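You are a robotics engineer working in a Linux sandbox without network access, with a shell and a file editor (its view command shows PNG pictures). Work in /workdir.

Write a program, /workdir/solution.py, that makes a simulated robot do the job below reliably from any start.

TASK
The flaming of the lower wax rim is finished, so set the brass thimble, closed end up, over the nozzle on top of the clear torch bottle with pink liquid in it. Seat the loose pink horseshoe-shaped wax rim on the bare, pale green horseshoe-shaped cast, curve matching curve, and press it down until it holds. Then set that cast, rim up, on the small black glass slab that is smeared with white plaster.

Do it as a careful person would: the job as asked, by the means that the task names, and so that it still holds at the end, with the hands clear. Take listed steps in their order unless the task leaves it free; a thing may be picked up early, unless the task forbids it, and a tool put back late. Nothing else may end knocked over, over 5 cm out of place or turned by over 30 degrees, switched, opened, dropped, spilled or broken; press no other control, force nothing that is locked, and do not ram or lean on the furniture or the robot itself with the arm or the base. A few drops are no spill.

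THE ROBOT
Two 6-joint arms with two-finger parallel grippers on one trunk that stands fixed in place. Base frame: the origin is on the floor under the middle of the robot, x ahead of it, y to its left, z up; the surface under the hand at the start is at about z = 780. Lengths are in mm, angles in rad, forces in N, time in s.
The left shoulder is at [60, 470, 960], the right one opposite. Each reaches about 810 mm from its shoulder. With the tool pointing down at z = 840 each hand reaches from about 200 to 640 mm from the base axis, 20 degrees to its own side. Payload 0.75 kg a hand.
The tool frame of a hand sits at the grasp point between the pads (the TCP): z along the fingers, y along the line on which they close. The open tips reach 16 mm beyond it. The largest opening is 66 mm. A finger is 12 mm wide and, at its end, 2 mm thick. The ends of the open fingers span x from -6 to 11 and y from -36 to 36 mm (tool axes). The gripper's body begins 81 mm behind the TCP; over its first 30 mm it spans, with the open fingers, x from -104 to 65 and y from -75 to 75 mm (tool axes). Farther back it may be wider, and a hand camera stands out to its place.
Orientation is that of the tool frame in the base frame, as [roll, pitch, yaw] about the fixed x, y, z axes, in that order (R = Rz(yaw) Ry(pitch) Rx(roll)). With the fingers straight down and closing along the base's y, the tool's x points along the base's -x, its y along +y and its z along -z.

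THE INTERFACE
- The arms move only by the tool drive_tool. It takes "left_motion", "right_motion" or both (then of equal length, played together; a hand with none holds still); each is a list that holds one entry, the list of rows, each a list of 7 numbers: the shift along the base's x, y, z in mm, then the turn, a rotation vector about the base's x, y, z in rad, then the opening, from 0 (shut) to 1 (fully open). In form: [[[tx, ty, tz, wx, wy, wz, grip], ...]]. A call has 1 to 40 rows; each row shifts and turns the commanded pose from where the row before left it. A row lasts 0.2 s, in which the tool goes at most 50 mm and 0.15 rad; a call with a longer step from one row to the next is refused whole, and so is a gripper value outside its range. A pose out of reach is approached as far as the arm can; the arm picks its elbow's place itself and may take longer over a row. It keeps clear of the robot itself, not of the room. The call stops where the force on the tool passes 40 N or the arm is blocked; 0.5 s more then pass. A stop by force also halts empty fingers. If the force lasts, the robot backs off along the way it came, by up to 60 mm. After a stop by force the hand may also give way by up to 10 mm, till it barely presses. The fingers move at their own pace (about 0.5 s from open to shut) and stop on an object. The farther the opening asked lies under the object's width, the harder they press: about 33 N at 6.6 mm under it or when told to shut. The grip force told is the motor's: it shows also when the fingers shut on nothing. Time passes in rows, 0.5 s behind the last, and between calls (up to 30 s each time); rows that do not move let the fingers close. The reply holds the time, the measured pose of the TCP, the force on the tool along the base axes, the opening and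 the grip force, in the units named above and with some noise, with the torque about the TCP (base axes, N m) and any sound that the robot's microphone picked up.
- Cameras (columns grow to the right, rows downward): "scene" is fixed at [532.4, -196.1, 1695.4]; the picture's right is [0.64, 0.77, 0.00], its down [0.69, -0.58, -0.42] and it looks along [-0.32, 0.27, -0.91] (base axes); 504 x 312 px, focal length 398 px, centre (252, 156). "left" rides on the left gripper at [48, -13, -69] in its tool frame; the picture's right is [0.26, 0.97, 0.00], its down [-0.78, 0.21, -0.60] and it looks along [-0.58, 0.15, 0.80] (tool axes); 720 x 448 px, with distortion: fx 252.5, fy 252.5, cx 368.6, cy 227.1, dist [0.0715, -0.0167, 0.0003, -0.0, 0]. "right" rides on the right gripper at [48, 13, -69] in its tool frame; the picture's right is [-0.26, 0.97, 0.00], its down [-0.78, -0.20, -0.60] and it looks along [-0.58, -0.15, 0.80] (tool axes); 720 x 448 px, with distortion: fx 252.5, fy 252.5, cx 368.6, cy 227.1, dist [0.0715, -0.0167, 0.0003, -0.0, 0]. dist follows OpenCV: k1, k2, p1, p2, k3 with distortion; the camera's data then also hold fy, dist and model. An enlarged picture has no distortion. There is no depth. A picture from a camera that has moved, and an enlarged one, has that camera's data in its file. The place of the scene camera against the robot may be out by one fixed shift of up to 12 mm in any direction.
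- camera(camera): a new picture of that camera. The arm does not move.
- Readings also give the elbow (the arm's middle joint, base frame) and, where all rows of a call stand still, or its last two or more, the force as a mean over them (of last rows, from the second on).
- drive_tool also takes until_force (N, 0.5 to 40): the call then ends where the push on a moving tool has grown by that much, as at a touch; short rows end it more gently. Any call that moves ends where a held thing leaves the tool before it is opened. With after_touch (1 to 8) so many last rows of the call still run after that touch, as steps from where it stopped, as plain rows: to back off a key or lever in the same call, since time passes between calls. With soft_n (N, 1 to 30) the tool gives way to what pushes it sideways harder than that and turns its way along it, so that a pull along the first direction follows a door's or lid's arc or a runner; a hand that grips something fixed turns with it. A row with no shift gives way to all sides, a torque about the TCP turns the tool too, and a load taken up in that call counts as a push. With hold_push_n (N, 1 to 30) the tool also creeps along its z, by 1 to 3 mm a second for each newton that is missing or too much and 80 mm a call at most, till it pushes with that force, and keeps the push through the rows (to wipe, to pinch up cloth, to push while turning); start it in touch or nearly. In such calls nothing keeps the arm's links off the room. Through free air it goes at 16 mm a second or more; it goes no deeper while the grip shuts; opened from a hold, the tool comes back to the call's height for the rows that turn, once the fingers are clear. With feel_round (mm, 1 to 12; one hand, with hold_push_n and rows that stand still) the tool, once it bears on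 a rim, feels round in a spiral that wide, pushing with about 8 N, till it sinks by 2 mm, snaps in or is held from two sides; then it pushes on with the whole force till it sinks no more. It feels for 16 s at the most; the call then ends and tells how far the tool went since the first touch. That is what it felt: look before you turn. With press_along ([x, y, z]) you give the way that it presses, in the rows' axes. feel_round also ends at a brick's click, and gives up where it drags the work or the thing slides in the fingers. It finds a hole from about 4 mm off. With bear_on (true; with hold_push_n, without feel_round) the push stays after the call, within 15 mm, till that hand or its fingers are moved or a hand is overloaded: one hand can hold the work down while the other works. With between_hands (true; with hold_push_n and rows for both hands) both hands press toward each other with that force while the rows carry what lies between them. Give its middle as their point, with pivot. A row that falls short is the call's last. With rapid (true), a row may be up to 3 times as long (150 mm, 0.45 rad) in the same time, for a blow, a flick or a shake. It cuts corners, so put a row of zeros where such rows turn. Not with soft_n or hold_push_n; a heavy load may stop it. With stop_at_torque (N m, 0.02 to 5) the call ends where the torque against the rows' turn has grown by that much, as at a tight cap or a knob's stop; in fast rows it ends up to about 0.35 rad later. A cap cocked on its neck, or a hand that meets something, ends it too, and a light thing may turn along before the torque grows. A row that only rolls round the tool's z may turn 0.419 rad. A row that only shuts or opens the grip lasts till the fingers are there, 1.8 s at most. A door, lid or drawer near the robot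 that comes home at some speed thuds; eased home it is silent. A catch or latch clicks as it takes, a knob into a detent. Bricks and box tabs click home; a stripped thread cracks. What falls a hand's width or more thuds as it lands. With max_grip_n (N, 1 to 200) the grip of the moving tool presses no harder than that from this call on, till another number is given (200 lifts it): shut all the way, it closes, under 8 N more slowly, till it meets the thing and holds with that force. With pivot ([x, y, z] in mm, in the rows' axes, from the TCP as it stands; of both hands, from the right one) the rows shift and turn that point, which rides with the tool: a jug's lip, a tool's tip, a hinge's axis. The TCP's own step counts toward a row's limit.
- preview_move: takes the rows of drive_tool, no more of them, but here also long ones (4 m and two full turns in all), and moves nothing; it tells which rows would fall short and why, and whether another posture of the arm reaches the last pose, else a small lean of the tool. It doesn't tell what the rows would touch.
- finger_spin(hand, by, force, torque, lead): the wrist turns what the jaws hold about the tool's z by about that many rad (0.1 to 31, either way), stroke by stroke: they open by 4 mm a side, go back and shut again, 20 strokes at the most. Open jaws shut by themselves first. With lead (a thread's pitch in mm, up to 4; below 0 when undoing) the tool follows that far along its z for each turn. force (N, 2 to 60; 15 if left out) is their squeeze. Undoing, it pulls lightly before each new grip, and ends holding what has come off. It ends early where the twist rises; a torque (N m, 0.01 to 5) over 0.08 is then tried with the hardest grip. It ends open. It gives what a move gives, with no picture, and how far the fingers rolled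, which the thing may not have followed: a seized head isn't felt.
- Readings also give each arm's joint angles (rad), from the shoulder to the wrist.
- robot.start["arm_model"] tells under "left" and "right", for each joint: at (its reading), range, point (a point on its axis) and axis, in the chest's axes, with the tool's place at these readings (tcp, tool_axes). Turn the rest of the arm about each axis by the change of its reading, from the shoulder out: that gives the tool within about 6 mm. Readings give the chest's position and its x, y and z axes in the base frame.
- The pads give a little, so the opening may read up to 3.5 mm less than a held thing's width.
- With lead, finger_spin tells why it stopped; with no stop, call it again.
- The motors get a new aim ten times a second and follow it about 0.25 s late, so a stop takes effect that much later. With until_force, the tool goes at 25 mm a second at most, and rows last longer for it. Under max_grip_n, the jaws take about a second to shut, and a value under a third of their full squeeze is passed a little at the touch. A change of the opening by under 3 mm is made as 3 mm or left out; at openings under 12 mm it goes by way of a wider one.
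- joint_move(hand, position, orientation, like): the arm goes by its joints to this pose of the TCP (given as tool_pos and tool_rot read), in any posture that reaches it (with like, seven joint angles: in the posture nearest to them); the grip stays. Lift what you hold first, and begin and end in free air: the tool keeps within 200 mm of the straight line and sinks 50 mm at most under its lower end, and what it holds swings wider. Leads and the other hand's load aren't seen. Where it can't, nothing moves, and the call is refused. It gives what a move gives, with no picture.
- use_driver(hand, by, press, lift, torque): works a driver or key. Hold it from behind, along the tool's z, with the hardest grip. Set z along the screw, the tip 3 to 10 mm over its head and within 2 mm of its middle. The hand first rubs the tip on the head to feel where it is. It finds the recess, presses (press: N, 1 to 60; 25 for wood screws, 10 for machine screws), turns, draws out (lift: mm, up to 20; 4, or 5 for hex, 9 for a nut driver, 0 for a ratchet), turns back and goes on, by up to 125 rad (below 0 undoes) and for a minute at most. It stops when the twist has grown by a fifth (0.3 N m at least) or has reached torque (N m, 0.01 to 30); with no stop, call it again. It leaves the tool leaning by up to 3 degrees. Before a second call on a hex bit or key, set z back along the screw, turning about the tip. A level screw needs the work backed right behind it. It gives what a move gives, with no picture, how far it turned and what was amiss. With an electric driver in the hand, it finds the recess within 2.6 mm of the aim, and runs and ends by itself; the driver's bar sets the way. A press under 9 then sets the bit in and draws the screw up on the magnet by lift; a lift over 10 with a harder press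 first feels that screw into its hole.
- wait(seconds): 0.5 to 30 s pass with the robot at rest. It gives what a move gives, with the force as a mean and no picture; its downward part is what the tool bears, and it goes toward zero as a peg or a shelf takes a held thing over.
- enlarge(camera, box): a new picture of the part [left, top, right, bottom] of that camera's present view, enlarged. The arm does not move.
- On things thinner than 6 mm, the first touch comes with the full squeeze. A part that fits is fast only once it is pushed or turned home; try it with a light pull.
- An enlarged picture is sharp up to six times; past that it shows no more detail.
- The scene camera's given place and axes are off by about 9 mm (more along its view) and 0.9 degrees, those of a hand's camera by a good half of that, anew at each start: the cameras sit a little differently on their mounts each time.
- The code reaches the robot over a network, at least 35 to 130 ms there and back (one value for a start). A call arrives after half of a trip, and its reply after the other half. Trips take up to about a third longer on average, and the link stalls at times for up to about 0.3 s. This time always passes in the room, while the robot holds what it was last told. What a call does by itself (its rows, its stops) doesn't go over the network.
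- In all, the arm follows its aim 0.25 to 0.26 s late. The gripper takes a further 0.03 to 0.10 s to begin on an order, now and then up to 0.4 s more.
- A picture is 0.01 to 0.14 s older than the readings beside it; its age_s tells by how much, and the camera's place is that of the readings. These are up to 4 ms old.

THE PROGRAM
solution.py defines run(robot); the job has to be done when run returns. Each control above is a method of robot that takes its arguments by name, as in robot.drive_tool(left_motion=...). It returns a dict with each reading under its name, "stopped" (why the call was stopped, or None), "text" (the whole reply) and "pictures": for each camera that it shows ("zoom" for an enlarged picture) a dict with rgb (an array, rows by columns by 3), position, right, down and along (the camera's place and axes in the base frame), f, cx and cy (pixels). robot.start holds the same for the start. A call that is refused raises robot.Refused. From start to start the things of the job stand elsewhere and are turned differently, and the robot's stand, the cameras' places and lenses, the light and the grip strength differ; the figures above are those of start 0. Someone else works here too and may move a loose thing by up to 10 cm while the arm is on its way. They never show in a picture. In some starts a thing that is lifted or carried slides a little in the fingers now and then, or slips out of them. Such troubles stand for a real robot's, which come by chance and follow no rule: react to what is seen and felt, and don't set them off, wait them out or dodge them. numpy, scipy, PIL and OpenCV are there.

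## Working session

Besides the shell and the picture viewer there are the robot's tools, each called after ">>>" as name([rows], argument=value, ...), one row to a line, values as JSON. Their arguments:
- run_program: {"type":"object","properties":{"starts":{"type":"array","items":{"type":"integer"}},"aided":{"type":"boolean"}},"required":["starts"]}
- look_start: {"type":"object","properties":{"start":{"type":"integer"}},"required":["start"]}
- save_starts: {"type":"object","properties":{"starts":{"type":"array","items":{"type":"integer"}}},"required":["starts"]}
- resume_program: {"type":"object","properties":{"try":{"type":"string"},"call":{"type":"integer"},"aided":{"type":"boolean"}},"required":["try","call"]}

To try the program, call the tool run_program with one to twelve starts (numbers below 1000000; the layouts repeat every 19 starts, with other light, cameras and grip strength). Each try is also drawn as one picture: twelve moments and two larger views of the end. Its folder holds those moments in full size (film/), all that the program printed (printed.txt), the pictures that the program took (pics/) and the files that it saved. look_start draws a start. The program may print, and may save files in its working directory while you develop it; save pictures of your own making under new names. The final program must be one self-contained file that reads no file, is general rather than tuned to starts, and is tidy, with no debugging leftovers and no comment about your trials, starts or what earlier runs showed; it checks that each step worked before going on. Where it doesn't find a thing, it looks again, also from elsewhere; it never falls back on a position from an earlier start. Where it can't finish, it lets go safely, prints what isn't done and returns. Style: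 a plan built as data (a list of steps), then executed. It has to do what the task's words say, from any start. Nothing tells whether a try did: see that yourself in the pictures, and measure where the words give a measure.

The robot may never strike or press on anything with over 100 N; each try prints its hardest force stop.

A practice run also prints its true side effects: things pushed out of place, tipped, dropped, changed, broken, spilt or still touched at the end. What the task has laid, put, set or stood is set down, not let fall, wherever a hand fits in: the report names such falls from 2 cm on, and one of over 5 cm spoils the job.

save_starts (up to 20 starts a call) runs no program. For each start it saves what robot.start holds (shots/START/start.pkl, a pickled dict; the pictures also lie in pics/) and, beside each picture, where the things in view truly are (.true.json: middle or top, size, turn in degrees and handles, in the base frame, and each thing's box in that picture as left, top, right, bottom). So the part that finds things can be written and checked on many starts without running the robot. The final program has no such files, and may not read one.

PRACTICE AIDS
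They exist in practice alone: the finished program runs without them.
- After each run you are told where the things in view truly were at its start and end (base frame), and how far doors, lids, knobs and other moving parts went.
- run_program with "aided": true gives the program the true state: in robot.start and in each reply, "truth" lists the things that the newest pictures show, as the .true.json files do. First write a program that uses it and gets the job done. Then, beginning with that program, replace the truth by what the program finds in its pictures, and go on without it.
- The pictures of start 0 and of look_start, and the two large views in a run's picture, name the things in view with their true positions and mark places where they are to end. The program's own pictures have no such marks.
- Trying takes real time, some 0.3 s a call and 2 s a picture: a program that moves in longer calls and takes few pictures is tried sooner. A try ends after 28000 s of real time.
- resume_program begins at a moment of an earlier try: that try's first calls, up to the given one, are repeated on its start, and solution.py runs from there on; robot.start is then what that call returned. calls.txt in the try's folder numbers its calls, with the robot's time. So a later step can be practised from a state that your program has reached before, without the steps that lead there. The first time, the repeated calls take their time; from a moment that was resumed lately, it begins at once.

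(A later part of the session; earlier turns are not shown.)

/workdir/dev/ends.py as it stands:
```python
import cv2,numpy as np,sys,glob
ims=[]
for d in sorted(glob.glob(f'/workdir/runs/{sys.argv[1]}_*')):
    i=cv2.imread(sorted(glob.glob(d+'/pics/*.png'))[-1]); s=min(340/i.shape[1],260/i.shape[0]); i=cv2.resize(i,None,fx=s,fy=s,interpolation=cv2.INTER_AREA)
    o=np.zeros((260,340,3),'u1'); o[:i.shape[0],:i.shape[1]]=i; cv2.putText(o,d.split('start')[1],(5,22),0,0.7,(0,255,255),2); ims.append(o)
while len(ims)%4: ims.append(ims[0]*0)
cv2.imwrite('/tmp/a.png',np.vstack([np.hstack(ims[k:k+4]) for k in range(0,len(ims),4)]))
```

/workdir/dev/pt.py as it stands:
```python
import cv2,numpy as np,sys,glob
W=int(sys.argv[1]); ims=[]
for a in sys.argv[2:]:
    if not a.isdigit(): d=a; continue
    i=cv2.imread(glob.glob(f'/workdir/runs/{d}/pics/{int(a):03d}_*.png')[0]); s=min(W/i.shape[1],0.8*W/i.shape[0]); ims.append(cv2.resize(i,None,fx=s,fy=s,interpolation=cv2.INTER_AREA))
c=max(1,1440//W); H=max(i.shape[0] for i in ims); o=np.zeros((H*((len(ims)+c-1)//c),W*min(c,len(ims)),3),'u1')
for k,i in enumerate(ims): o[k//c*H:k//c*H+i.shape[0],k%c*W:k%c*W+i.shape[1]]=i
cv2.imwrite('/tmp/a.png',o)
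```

View /tmp/a.png

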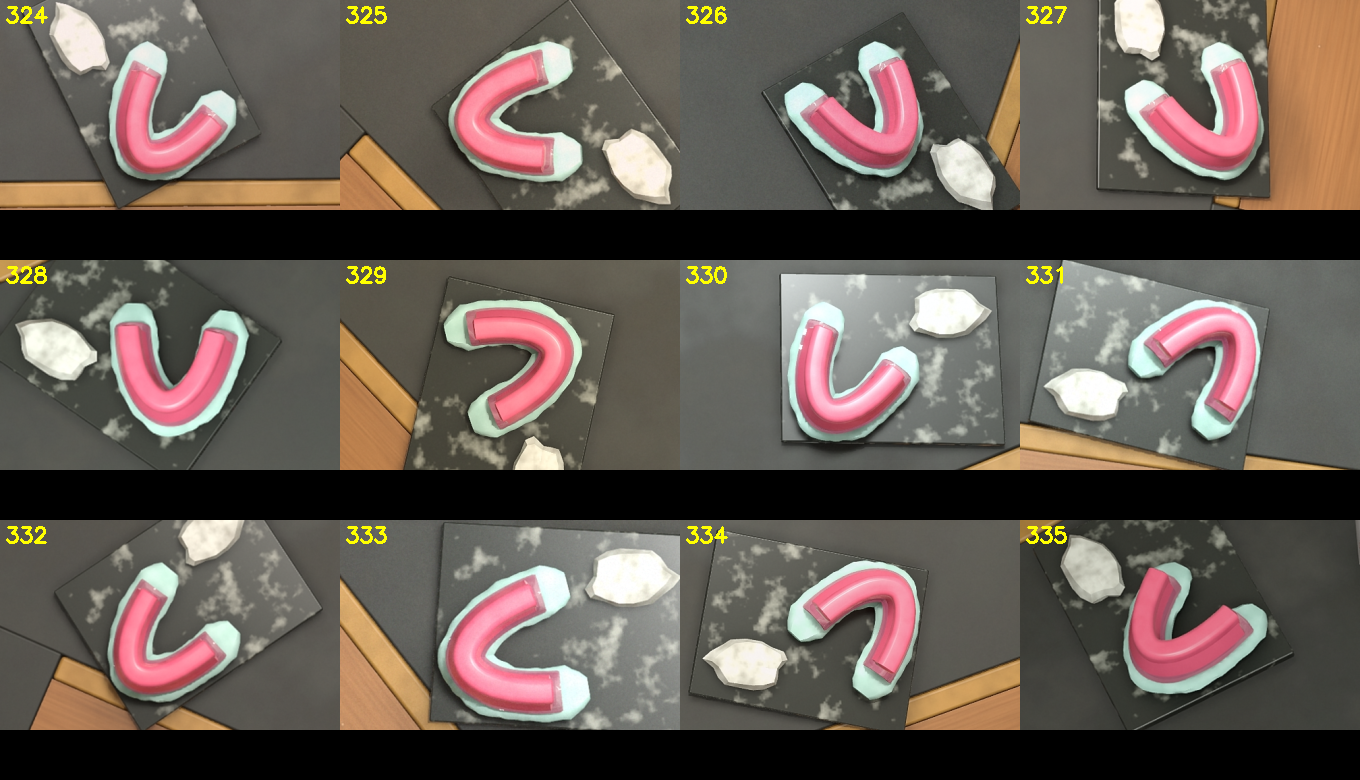

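>>> run_program(starts=[336,337,338,339,340,341,342,343,344,345,346,347])

```text
start 336: the program ran to its end; ended at 168 s after 114 calls; force stops 0; side effects: none; picture: runs/055_start336/film.png
truly, at the start (base frame, mm): tall snuffing thimble middle [322.0, -180.0, 797.0], turned 17.0 degrees; torch head middle [377.0, -87.0, 916.0], turned -92.0 degrees; lower jaw cast middle [330.0, 115.0, 791.0], turned -54.0 degrees; mixing slab middle [469.0, 171.0, 782.0], turned -160.0 degrees; alcohol torch middle [377.0, -87.0, 843.0], turned -92.0 degrees; lower wax rim middle [344.0, 20.0, 790.0], turned -90.0 degrees; plaster lump middle [446.0, 136.0, 789.0], turned -157.0 degrees; hot rim plate middle [570.0, -134.0, 789.0], turned -87.0 degrees; sponge middle [555.0, -350.0, 796.0]
truly, at the end (base frame, mm): tall snuffing thimble middle [376.0, -89.0, 926.0], turned 89.0 degrees; torch head middle [377.0, -87.0, 916.0], turned -92.0 degrees; lower jaw cast middle [476.0, 190.0, 796.0], turned -100.0 degrees; mixing slab middle [469.0, 171.0, 782.0], turned -160.0 degrees; alcohol torch middle [377.0, -87.0, 843.0], turned -92.0 degrees; lower wax rim middle [471.0, 191.0, 809.0], turned -100.0 degrees; plaster lump middle [446.0, 136.0, 789.0], turned -157.0 degrees; sponge middle [555.0, -350.0, 796.0]
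truly, parts that move: curing box door turns from 0 (shut) to 115 (open) degrees: 0 at the start, 0 to 0 on the way, 0 at the end; start button slides from 0 (shut) to 3 (open) mm: -0 at the start, -0 to -0 on the way, -0 at the end; tooth box lid turns from 0 (shut) to 170 (open) degrees: -0 at the start, -0 to -0 on the way, -0 at the end; tooth box lid turns from 0 (shut) to 170 (open) degrees: -0 at the start, -0 to -0 on the way, -0 at the end; tooth box lid turns from 0 (shut) to 170 (open) degrees: -0 at the start, -0 to -0 on the way, -0 at the end; pliers handle turns from 0 (shut) to -22 (open) degrees: 0 at the start, 0 to 0 on the way, 0 at the end
the thimble is not where it was

start 337: the program ran to its end; ended at 112 s after 85 calls; force stops 0; side effects: none; picture: runs/055_start337/film.png
truly, at the start (base frame, mm): tall snuffing thimble middle [470.0, -19.0, 797.0], turned 86.0 degrees; torch head middle [444.0, -166.0, 916.0], turned -126.0 degrees; lower jaw cast middle [409.0, 276.0, 791.0], turned -53.0 degrees; mixing slab middle [500.0, 129.0, 782.0], turned 172.0 degrees; lower wax rim middle [394.0, 20.0, 790.0], turned -90.0 degrees; plaster lump middle [463.0, 109.0, 789.0], turned 175.0 degrees; alcohol torch middle [444.0, -166.0, 843.0], turned -126.0 degrees
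truly, at the end (base frame, mm): tall snuffing thimble middle [443.0, -166.0, 926.0], turned 139.0 degrees; torch head middle [444.0, -166.0, 916.0], turned -126.0 degrees; lower jaw cast middle [516.0, 142.0, 796.0], turned -128.0 degrees; mixing slab middle [500.0, 129.0, 782.0], turned 172.0 degrees; alcohol torch middle [444.0, -166.0, 843.0], turned -126.0 degrees; lower wax rim middle [511.0, 145.0, 809.0], turned -128.0 degrees; plaster lump middle [463.0, 109.0, 789.0], turned 175.0 degrees
truly, parts that move: tooth box lid turns from 0 (shut) to 170 (open) degrees: -0 at the start, -0 to -0 on the way, -0 at the end; curing box door turns from 0 (shut) to 115 (open) degrees: 0 at the start, 0 to 0 on the way, 0 at the end; top drawer slides from 0 (shut) to 320 (open) mm: 0 at the start, 0 to 0 on the way, 0 at the end; start button slides from 0 (shut) to 3 (open) mm: -0 at the start, -0 to -0 on the way, -0 at the end; pliers handle turns from 0 (shut) to -22 (open) degrees: 0 at the start, 0 to 0 on the way, 0 at the end; tooth box lid turns from 0 (shut) to 170 (open) degrees: -0 at the start, -0 to -0 on the way, -0 at the end; tooth box lid turns from 0 (shut) to 170 (open) degrees: -0 at the start, -0 to -0 on the way, -0 at the end

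start 338: the program ran to its end; ended at 121 s after 85 calls; force stops 0; side effects: none; picture: runs/055_start338/film.png
truly, at the start (base frame, mm): tall snuffing thimble middle [251.0, -9.0, 797.0], turned 176.0 degrees; torch head middle [425.0, -67.0, 916.0], turned 145.0 degrees; lower jaw cast middle [372.0, 218.0, 791.0], turned 69.0 degrees; mixing slab middle [478.0, 86.0, 782.0], turned -13.0 degrees; alcohol torch middle [425.0, -67.0, 843.0], turned 145.0 degrees; lower wax rim middle [344.0, 20.0, 790.0], turned -90.0 degrees; plaster lump middle [517.0, 103.0, 789.0], turned -10.0 degrees; hot rim plate middle [570.0, -134.0, 789.0], turned -87.0 degrees
truly, at the end (base frame, mm): tall snuffing thimble middle [425.0, -67.0, 926.0], turned 70.0 degrees; torch head middle [425.0, -67.0, 916.0], turned 145.0 degrees; lower jaw cast middle [461.0, 73.0, 796.0], turned 47.0 degrees; mixing slab middle [478.0, 86.0, 782.0], turned -13.0 degrees; alcohol torch middle [425.0, -67.0, 843.0], turned 145.0 degrees; sponge middle [555.0, -350.0, 796.0]; lower wax rim middle [465.0, 70.0, 809.0], turned 46.0 degrees
truly, parts that move: curing box door turns from 0 (shut) to 115 (open) degrees: 0 at the start, 0 to 0 on the way, 0 at the end; tooth box lid turns from 0 (shut) to 170 (open) degrees: -0 at the start, -0 to -0 on the way, -0 at the end; tooth box lid turns from 0 (shut) to 170 (open) degrees: -0 at the start, -0 to -0 on the way, -0 at the end; tooth box lid turns from 0 (shut) to 170 (open) degrees: -0 at the start, -0 to -0 on the way, -0 at the end; tooth box lid turns from 0 (shut) to 170 (open) degrees: -0 at the start, -0 to -0 on the way, -0 at the end; tooth box lid turns from 0 (shut) to 170 (open) degrees: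 -0 at the start, -0 to -0 on the way, -0 at the end; pliers handle turns from 0 (shut) to -22 (open) degrees: 0 at the start, 0 to 0 on the way, 0 at the end

start 339: the program ran to its end; ended at 119 s after 92 calls; force stops 0; side effects: none; picture: runs/055_start339/film.png
truly, at the start (base frame, mm): tall snuffing thimble middle [451.0, -207.0, 797.0], turned -119.0 degrees; torch head middle [480.0, -110.0, 916.0], turned 72.0 degrees; lower jaw cast middle [285.0, 114.0, 791.0], turned -67.0 degrees; mixing slab middle [498.0, 76.0, 782.0], turned 24.0 degrees; alcohol torch middle [480.0, -110.0, 843.0], turned 72.0 degrees; lower wax rim middle [344.0, -30.0, 790.0], turned -90.0 degrees; hot rim plate middle [570.0, -184.0, 789.0], turned -87.0 degrees; plaster lump middle [519.0, 113.0, 789.0], turned 27.0 degrees; sponge middle [555.0, -400.0, 796.0]
truly, at the end (base frame, mm): tall snuffing thimble middle [480.0, -112.0, 926.0], turned -80.0 degrees; torch head middle [480.0, -110.0, 916.0], turned 72.0 degrees; lower jaw cast middle [470.0, 65.0, 796.0], turned -126.0 degrees; mixing slab middle [498.0, 76.0, 782.0], turned 24.0 degrees; alcohol torch middle [480.0, -110.0, 843.0], turned 72.0 degrees; sponge middle [555.0, -400.0, 796.0]; lower wax rim middle [466.0, 68.0, 809.0], turned -126.0 degrees
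truly, parts that move: curing box door turns from 0 (shut) to 115 (open) degrees: 0 at the start, 0 to 0 on the way, 0 at the end; start button slides from 0 (shut) to 3 (open) mm: -0 at the start, -0 to -0 on the way, -0 at the end; kitchen scale tare button slides from 0 (shut) to 2 (open) mm: -0 at the start, -0 to -0 on the way, -0 at the end; tooth box lid turns from 0 (shut) to 170 (open) degrees: -0 at the start, -0 to -0 on the way, -0 at the end; middle drawer slides from 0 (shut) to 320 (open) mm: 0 at the start, 0 to 0 on the way, 0 at the end; tooth box lid turns from 0 (shut) to 170 (open) degrees: -0 at the start, -0 to -0 on the way, -0 at the end; tooth box lid turns from 0 (shut) to 170 (open) degrees: -0 at the start, -0 to -0 on the way, -0 at the end; tooth box lid turns from 0 (shut) to 170 (open) degrees: -0 at the start, -0 to -0 on the way, -0 at the end
the thimble is not where it was

start 340: the program ran to its end; ended at 163 s after 100 calls; force stops 0; side effects: none; picture: runs/055_start340/film.png
truly, at the start (base frame, mm): tall snuffing thimble middle [267.0, -206.0, 797.0], turned -112.0 degrees; torch head middle [467.0, -126.0, 916.0], turned -41.0 degrees; lower jaw cast middle [326.0, 81.0, 791.0], turned -128.0 degrees; mixing slab middle [508.0, 73.0, 782.0], turned 105.0 degrees; alcohol torch middle [467.0, -126.0, 843.0], turned -41.0 degrees; lower wax rim middle [344.0, -30.0, 790.0], turned -90.0 degrees; plaster lump middle [475.0, 99.0, 789.0], turned 108.0 degrees; hot rim plate middle [570.0, -184.0, 789.0], turned -87.0 degrees; sponge middle [555.0, -400.0, 796.0]
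truly, at the end (base frame, mm): tall snuffing thimble middle [465.0, -126.0, 926.0], turned 153.0 degrees; torch head middle [467.0, -126.0, 916.0], turned -41.0 degrees; lower jaw cast middle [525.0, 54.0, 796.0], turned 46.0 degrees; mixing slab middle [508.0, 73.0, 782.0], turned 106.0 degrees; alcohol torch middle [467.0, -126.0, 843.0], turned -41.0 degrees; sponge middle [555.0, -400.0, 796.0]; plaster lump middle [475.0, 99.0, 789.0], turned 109.0 degrees
truly, parts that move: curing box door turns from 0 (shut) to 115 (open) degrees: 0 at the start, 0 to 0 on the way, 0 at the end; dial turns from 0 (shut) to 355 (open) degrees: 0 at the start, 0 to 0 on the way, 0 at the end; tooth box lid turns from 0 (shut) to 170 (open) degrees: -0 at the start, -0 to -0 on the way, -0 at the end; tooth box lid turns from 0 (shut) to 170 (open) degrees: -0 at the start, -0 to -0 on the way, -0 at the end; tooth box lid turns from 0 (shut) to 170 (open) degrees: -0 at the start, -0 to -0 on the way, -0 at the end; tooth box lid turns from 0 (shut) to 170 (open) degrees: -0 at the start, -0 to -0 on the way, -0 at the end; tooth box lid turns from 0 (shut) to 170 (open) degrees: -0 at the start, -0 to -0 on the way, -0 at the end; pliers handle turns from 0 (shut) to -22 (open) degrees: 0 at the start, 0 to 0 on the way, 0 at the end

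start 341: the program ran to its end; ended at 139 s after 98 calls; force stops 0; side effects: none; picture: runs/055_start341/film.png
truly, at the start (base frame, mm): tall snuffing thimble middle [254.0, 46.0, 797.0], turned 32.0 degrees; torch head middle [447.0, -186.0, 916.0], turned 89.0 degrees; lower jaw cast middle [284.0, 136.0, 791.0], turned 18.0 degrees; mixing slab middle [461.0, 71.0, 782.0], turned 1.0 degrees; alcohol torch middle [447.0, -186.0, 843.0], turned 89.0 degrees; lower wax rim middle [344.0, 20.0, 790.0], turned -90.0 degrees; hot rim plate middle [570.0, -134.0, 789.0], turned -87.0 degrees; plaster lump middle [495.0, 96.0, 789.0], turned 4.0 degrees; sponge middle [555.0, -350.0, 796.0]
truly, at the end (base frame, mm): tall snuffing thimble middle [446.0, -188.0, 926.0], turned -45.0 degrees; torch head middle [447.0, -186.0, 916.0], turned 89.0 degrees; lower jaw cast middle [449.0, 56.0, 796.0], turned 61.0 degrees; mixing slab middle [461.0, 71.0, 782.0], turned 1.0 degrees; alcohol torch middle [447.0, -186.0, 843.0], turned 89.0 degrees; sponge middle [555.0, -350.0, 796.0]; lower wax rim middle [454.0, 53.0, 809.0], turned 61.0 degrees; plaster lump middle [495.0, 96.0, 789.0], turned 4.0 degrees
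truly, parts that move: curing box door turns from 0 (shut) to 115 (open) degrees: 0 at the start, 0 to 0 on the way, 0 at the end; start button slides from 0 (shut) to 3 (open) mm: -0 at the start, -0 to -0 on the way, -0 at the end; tooth box lid turns from 0 (shut) to 170 (open) degrees: -0 at the start, -0 to -0 on the way, -0 at the end; tooth box lid turns from 0 (shut) to 170 (open) degrees: -0 at the start, -0 to -0 on the way, -0 at the end; tooth box lid turns from 0 (shut) to 170 (open) degrees: -0 at the start, -0 to -0 on the way, -0 at the end
the toppled thimble is not where it was

start 342: the program ran to its end; ended at 129 s after 92 calls; force stops 0; side effects: none; picture: runs/055_start342/film.png
truly, at the start (base frame, mm): tall snuffing thimble middle [325.0, -228.0, 797.0], turned -34.0 degrees; torch head middle [473.0, -75.0, 916.0], turned 21.0 degrees; lower jaw cast middle [295.0, 145.0, 791.0], turned -15.0 degrees; mixing slab middle [476.0, 79.0, 782.0], turned 144.0 degrees; lower wax rim middle [344.0, 20.0, 790.0], turned -90.0 degrees; plaster lump middle [434.0, 79.0, 789.0], turned 147.0 degrees; alcohol torch middle [473.0, -75.0, 843.0], turned 21.0 degrees; hot rim plate middle [570.0, -134.0, 789.0], turned -87.0 degrees; sponge middle [555.0, -350.0, 796.0]
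truly, at the end (base frame, mm): tall snuffing thimble middle [471.0, -75.0, 926.0], turned 91.0 degrees; torch head middle [473.0, -75.0, 916.0], turned 21.0 degrees; lower jaw cast middle [505.0, 74.0, 796.0], turned 69.0 degrees; mixing slab middle [476.0, 79.0, 782.0], turned 144.0 degrees; plaster lump middle [434.0, 79.0, 789.0], turned 147.0 degrees; sponge middle [555.0, -350.0, 796.0]; alcohol torch middle [473.0, -75.0, 843.0], turned 21.0 degrees
truly, parts that move: top drawer slides from 0 (shut) to 320 (open) mm: 0 at the start, 0 to 0 on the way, 0 at the end; curing box door turns from 0 (shut) to 115 (open) degrees: 0 at the start, 0 to 0 on the way, 0 at the end; kitchen scale tare button slides from 0 (shut) to 2 (open) mm: -0 at the start, -0 to -0 on the way, -0 at the end; middle drawer slides from 0 (shut) to 320 (open) mm: 0 at the start, 0 to 0 on the way, 0 at the end; start button slides from 0 (shut) to 3 (open) mm: -0 at the start, -0 to -0 on the way, -0 at the end; dial turns from 0 (shut) to 355 (open) degrees: 0 at the start, 0 to 0 on the way, 0 at the end; tooth box lid turns from 0 (shut) to 170 (open) degrees: -0 at the start, -0 to -0 on the way, -0 at the end; tooth box lid turns from 0 (shut) to 170 (open) degrees: -0 at the start, -0 to -0 on the way, -0 at the end

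start 343: the program ran to its end; ended at 132 s after 97 calls; force stops 0; side effects: none; picture: runs/055_start343/film.png
truly, at the start (base frame, mm): tall snuffing thimble middle [406.0, -63.0, 797.0], turned 179.0 degrees; torch head middle [523.0, 46.0, 916.0], turned 26.0 degrees; lower jaw cast middle [321.0, 214.0, 791.0], turned 102.0 degrees; mixing slab middle [527.0, 168.0, 782.0], turned -154.0 degrees; lower wax rim middle [394.0, 70.0, 790.0], turned -90.0 degrees; alcohol torch middle [523.0, 46.0, 843.0], turned 26.0 degrees; plaster lump middle [507.0, 131.0, 789.0], turned -151.0 degrees; hot rim plate middle [620.0, -84.0, 789.0], turned -87.0 degrees
truly, at the end (base frame, mm): tall snuffing thimble middle [521.0, 46.0, 926.0], turned 172.0 degrees; torch head middle [523.0, 46.0, 916.0], turned 26.0 degrees; lower jaw cast middle [554.0, 177.0, 796.0], turned 55.0 degrees; mixing slab middle [527.0, 168.0, 782.0], turned -154.0 degrees; plaster lump middle [507.0, 130.0, 789.0], turned -151.0 degrees; lower wax rim middle [558.0, 174.0, 809.0], turned 55.0 degrees; sponge middle [605.0, -300.0, 796.0]
truly, parts that move: curing box door turns from 0 (shut) to 115 (open) degrees: 0 at the start, 0 to 0 on the way, 0 at the end; tooth box lid turns from 0 (shut) to 170 (open) degrees: -0 at the start, -0 to -0 on the way, -0 at the end; tooth box lid turns from 0 (shut) to 170 (open) degrees: -0 at the start, -0 to -0 on the way, -0 at the end; tooth box lid turns from 0 (shut) to 170 (open) degrees: -0 at the start, -0 to -0 on the way, -0 at the end; tooth box lid turns from 0 (shut) to 170 (open) degrees: -0 at the start, -0 to -0 on the way, -0 at the end; tooth box lid turns from 0 (shut) to 170 (open) degrees: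 -0 at the start, -0 to -0 on the way, -0 at the end; pliers handle turns from 0 (shut) to -22 (open) degrees: 0 at the start, 0 to 0 on the way, 0 at the end
the thimble did not come to rest on the torch

start 344: the program ran to its end; ended at 115 s after 87 calls; force stops 0; side effects: none; picture: runs/055_start344/film.png
truly, at the start (base frame, mm): tall snuffing thimble middle [437.0, 7.0, 797.0], turned 104.0 degrees; torch head middle [351.0, -140.0, 916.0], turned 95.0 degrees; lower jaw cast middle [334.0, 252.0, 791.0], turned 36.0 degrees; mixing slab middle [468.0, 109.0, 782.0], turned 80.0 degrees; alcohol torch middle [351.0, -140.0, 843.0], turned 95.0 degrees; lower wax rim middle [344.0, 20.0, 790.0], turned -90.0 degrees; plaster lump middle [449.0, 147.0, 789.0], turned 83.0 degrees; hot rim plate middle [570.0, -134.0, 789.0], turned -87.0 degrees
truly, at the end (base frame, mm): tall snuffing thimble middle [349.0, -142.0, 926.0], turned 93.0 degrees; torch head middle [351.0, -140.0, 916.0], turned 95.0 degrees; lower jaw cast middle [476.0, 78.0, 796.0], turned 50.0 degrees; mixing slab middle [468.0, 109.0, 782.0], turned 80.0 degrees; alcohol torch middle [351.0, -140.0, 843.0], turned 95.0 degrees; plaster lump middle [449.0, 147.0, 789.0], turned 83.0 degrees; sponge middle [555.0, -350.0, 796.0]; lower wax rim middle [480.0, 75.0, 809.0], turned 50.0 degrees
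truly, parts that move: tooth box lid turns from 0 (shut) to 170 (open) degrees: -0 at the start, -0 to -0 on the way, -0 at the end; tooth box lid turns from 0 (shut) to 170 (open) degrees: -0 at the start, -0 to -0 on the way, -0 at the end; tooth box lid turns from 0 (shut) to 170 (open) degrees: -0 at the start, -0 to -0 on the way, -0 at the end; curing box door turns from 0 (shut) to 115 (open) degrees: 0 at the start, 0 to 0 on the way, 0 at the end; pliers handle turns from 0 (shut) to -22 (open) degrees: 0 at the start, 0 to 0 on the way, 0 at the end

start 345: the program ran to its end; ended at 152 s after 97 calls; force stops 0; side effects: none; picture: runs/055_start345/film.png
truly, at the start (base frame, mm): tall snuffing thimble middle [314.0, -157.0, 797.0], turned -54.0 degrees; torch head middle [441.0, -11.0, 916.0], turned 86.0 degrees; lower jaw cast middle [347.0, 173.0, 791.0], turned -15.0 degrees; mixing slab middle [490.0, 117.0, 782.0], turned -38.0 degrees; alcohol torch middle [441.0, -11.0, 843.0], turned 86.0 degrees; lower wax rim middle [344.0, 20.0, 790.0], turned -90.0 degrees; plaster lump middle [532.0, 116.0, 789.0], turned -35.0 degrees; hot rim plate middle [570.0, -134.0, 789.0], turned -87.0 degrees
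truly, at the end (base frame, mm): tall snuffing thimble middle [440.0, -11.0, 926.0], turned -5.0 degrees; torch head middle [441.0, -11.0, 916.0], turned 86.0 degrees; lower jaw cast middle [466.0, 123.0, 796.0], turned 52.0 degrees; mixing slab middle [490.0, 117.0, 782.0], turned -38.0 degrees; lower wax rim middle [470.0, 120.0, 809.0], turned 52.0 degrees; sponge middle [555.0, -350.0, 796.0]; alcohol torch middle [441.0, -11.0, 843.0], turned 86.0 degrees
truly, parts that move: curing box door turns from 0 (shut) to 115 (open) degrees: 0 at the start, 0 to 0 on the way, 0 at the end; tooth box lid turns from 0 (shut) to 170 (open) degrees: -0 at the start, -0 to -0 on the way, -0 at the end; tooth box lid turns from 0 (shut) to 170 (open) degrees: -0 at the start, -0 to -0 on the way, -0 at the end; tooth box lid turns from 0 (shut) to 170 (open) degrees: -0 at the start, -0 to -0 on the way, -0 at the end; pliers handle turns from 0 (shut) to -22 (open) degrees: 0 at the start, 0 to 0 on the way, 0 at the end
the thimble is not where it was

start 346: the program ran to its end; ended at 120 s after 79 calls; force stops 0; side effects: none; picture: runs/055_start346/film.png
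truly, at the start (base frame, mm): tall snuffing thimble middle [381.0, -140.0, 797.0], turned 137.0 degrees; torch head middle [442.0, -58.0, 916.0], turned 113.0 degrees; lower jaw cast middle [359.0, 186.0, 791.0], turned -112.0 degrees; mixing slab middle [509.0, 83.0, 782.0], turned 101.0 degrees; alcohol torch middle [442.0, -58.0, 843.0], turned 114.0 degrees; lower wax rim middle [344.0, 20.0, 790.0], turned -90.0 degrees; plaster lump middle [478.0, 112.0, 789.0], turned 104.0 degrees; hot rim plate middle [570.0, -134.0, 789.0], turned -87.0 degrees
truly, at the end (base frame, mm): tall snuffing thimble middle [441.0, -60.0, 926.0], turned 80.0 degrees; torch head middle [442.0, -58.0, 916.0], turned 113.0 degrees; lower jaw cast middle [522.0, 63.0, 796.0], turned 41.0 degrees; mixing slab middle [509.0, 83.0, 782.0], turned 101.0 degrees; alcohol torch middle [442.0, -58.0, 843.0], turned 113.0 degrees; sponge middle [555.0, -350.0, 796.0]; plaster lump middle [478.0, 112.0, 789.0], turned 104.0 degrees
truly, parts that move: curing box door turns from 0 (shut) to 115 (open) degrees: 0 at the start, 0 to 0 on the way, 0 at the end; start button slides from 0 (shut) to 3 (open) mm: -0 at the start, -0 to -0 on the way, -0 at the end; kitchen scale tare button slides from 0 (shut) to 2 (open) mm: -0 at the start, -0 to -0 on the way, -0 at the end; tooth box lid turns from 0 (shut) to 170 (open) degrees: -0 at the start, -0 to -0 on the way, -0 at the end; tooth box lid turns from 0 (shut) to 170 (open) degrees: -0 at the start, -0 to -0 on the way, -0 at the end; tooth box lid turns from 0 (shut) to 170 (open) degrees: -0 at the start, -0 to -0 on the way, -0 at the end; tooth box lid turns from 0 (shut) to 170 (open) degrees: -0 at the start, -0 to -0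 on the way, -0 at the end; pliers handle turns from 0 (shut) to -22 (open) degrees: 0 at the start, 0 to 0 on the way, 0 at the end

start 347: the program ran to its end; ended at 119 s after 83 calls; force stops 0; side effects: none; picture: runs/055_start347/film.png
truly, at the start (base frame, mm): tall snuffing thimble middle [251.0, -69.0, 797.0], turned -23.0 degrees; torch head middle [466.0, -72.0, 916.0], turned -44.0 degrees; lower jaw cast middle [287.0, 270.0, 791.0], turned -82.0 degrees; mixing slab middle [474.0, 124.0, 782.0], turned 29.0 degrees; alcohol torch middle [466.0, -72.0, 843.0], turned -44.0 degrees; lower wax rim middle [344.0, 70.0, 790.0], turned -90.0 degrees; plaster lump middle [492.0, 163.0, 789.0], turned 32.0 degrees; hot rim plate middle [570.0, -84.0, 789.0], turned -87.0 degrees; wax stick middle [679.0, 293.0, 785.0], turned -117.0 degrees; kitchen timer middle [785.0, 135.0, 1065.0], turned -90.0 degrees; dial middle [785.0, 135.0, 1096.0], turned to 0.0 degrees (shut 0.0, open 355.0); wax spatula middle [684.0, 330.0, 790.0], turned -130.0 degrees; wax stick middle [694.0, 289.0, 786.0], turned -120.0 degrees; sponge middle [555.0, -300.0, 796.0]
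truly, at the end (base frame, mm): tall snuffing thimble middle [464.0, -73.0, 926.0], turned -124.0 degrees; torch head middle [466.0, -72.0, 916.0], turned -44.0 degrees; lower jaw cast middle [446.0, 110.0, 796.0], turned -120.0 degrees; mixing slab middle [474.0, 124.0, 782.0], turned 30.0 degrees; lower wax rim middle [442.0, 113.0, 809.0], turned -120.0 degrees; plaster lump middle [492.0, 163.0, 789.0], turned 33.0 degrees; alcohol torch middle [466.0, -72.0, 843.0], turned -44.0 degrees; sponge middle [555.0, -300.0, 796.0]
truly, parts that move: dial turns from 0 (shut) to 355 (open) degrees: 0 at the start, 0 to 0 on the way, 0 at the end; top drawer slides from 0 (shut) to 320 (open) mm: 0 at the start, 0 to 0 on the way, 0 at the end; curing box door turns from 0 (shut) to 115 (open) degrees: 0 at the start, 0 to 0 on the way, 0 at the end; start button slides from 0 (shut) to 3 (open) mm: -0 at the start, -0 to -0 on the way, -0 at the end; tooth box lid turns from 0 (shut) to 170 (open) degrees: -0 at the start, -0 to -0 on the way, -0 at the end; tooth box lid turns from 0 (shut) to 170 (open) degrees: -0 at the start, -0 to -0 on the way, -0 at the end; tooth box lid turns from 0 (shut) to 170 (open) degrees: -0 at the start, -0 to -0 on the way, -0 at the end; pliers handle turns from 0 (shut) to -22 (open) degrees: 0 at the start, 0 to 0 on the way, 0 at the end
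```

```bash
cd /workdir && python3 dev/ends.py 055; cat runs/055_start343/calls.txt | sed -n 14,48p | tr '\n' ';'; ls runs/055_start343/pics | grep png | tr '\n' ' '
```

```text
14 32.1 s enlarge;15 33.0 s drive_tool;16 33.1 s enlarge;17 34.6 s drive_tool;18 35.8 s drive_tool;19 36.0 s enlarge;20 41.0 s drive_tool;21 41.1 s enlarge;22 42.1 s drive_tool;23 42.2 s enlarge;24 43.4 s drive_tool;25 43.6 s enlarge;26 45.7 s drive_tool;27 46.7 s drive_tool;28 46.8 s enlarge;29 48.5 s drive_tool;30 49.7 s drive_tool;31 49.8 s enlarge;32 51.0 s drive_tool;33 51.1 s enlarge;34 52.2 s drive_tool;35 52.3 s enlarge;36 53.5 s drive_tool;37 53.6 s enlarge;38 55.8 s drive_tool;39 56.8 s drive_tool;40 56.9 s enlarge;41 58.6 s drive_tool;42 60.4 s drive_tool;43 60.6 s enlarge;44 68.8 s drive_tool;45 68.9 s enlarge;46 70.6 s drive_tool;47 70.8 s enlarge;48 72.3 s drive_tool;000_left.png 000_right.png 000_scene.png 001_zoom.png 002_zoom.png 003_zoom.png 005_zoom.png 006_zoom.png 011_zoom.png 013_zoom.png 015_zoom.png 017_zoom.png 020_zoom.png 023_zoom.png 026_zoom.png 028_zoom.png 030_zoom.png 034_zoom.png 037_zoom.png 039_zoom.png 042_zoom.png 044_zoom.png 047_zoom.png 051_zoom.png 054_zoom.png 056_zoom.png 058_zoom.png 062_zoom.png 066_zoom.png 068_zoom.png 070_zoom.png 073_zoom.png 076_zoom.png 079_zoom.png 081_zoom.png 087_zoom.png 089_zoom.png 092_zoom.png 094_zoom.png 097_zoom.png 100_zoom.png 102_zoom.png 104_zoom.png 107_zoom.png 111_zoom.png 114_zoom.png 115_zoom.png 
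```

View /tmp/a.png

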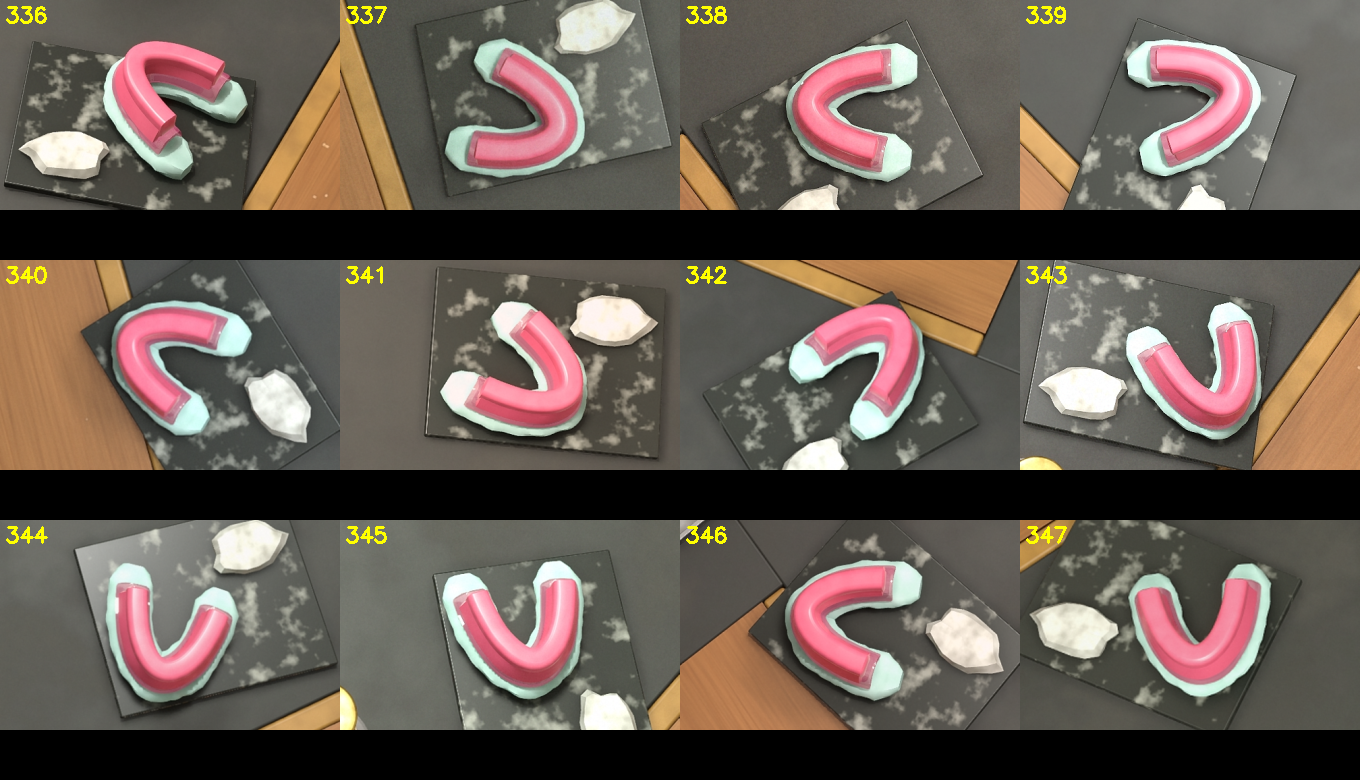

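```bash
cd /workdir && python3 dev/pt.py 480 055_start343 28 30 34 44 47 51
```

```text
(no output)
```

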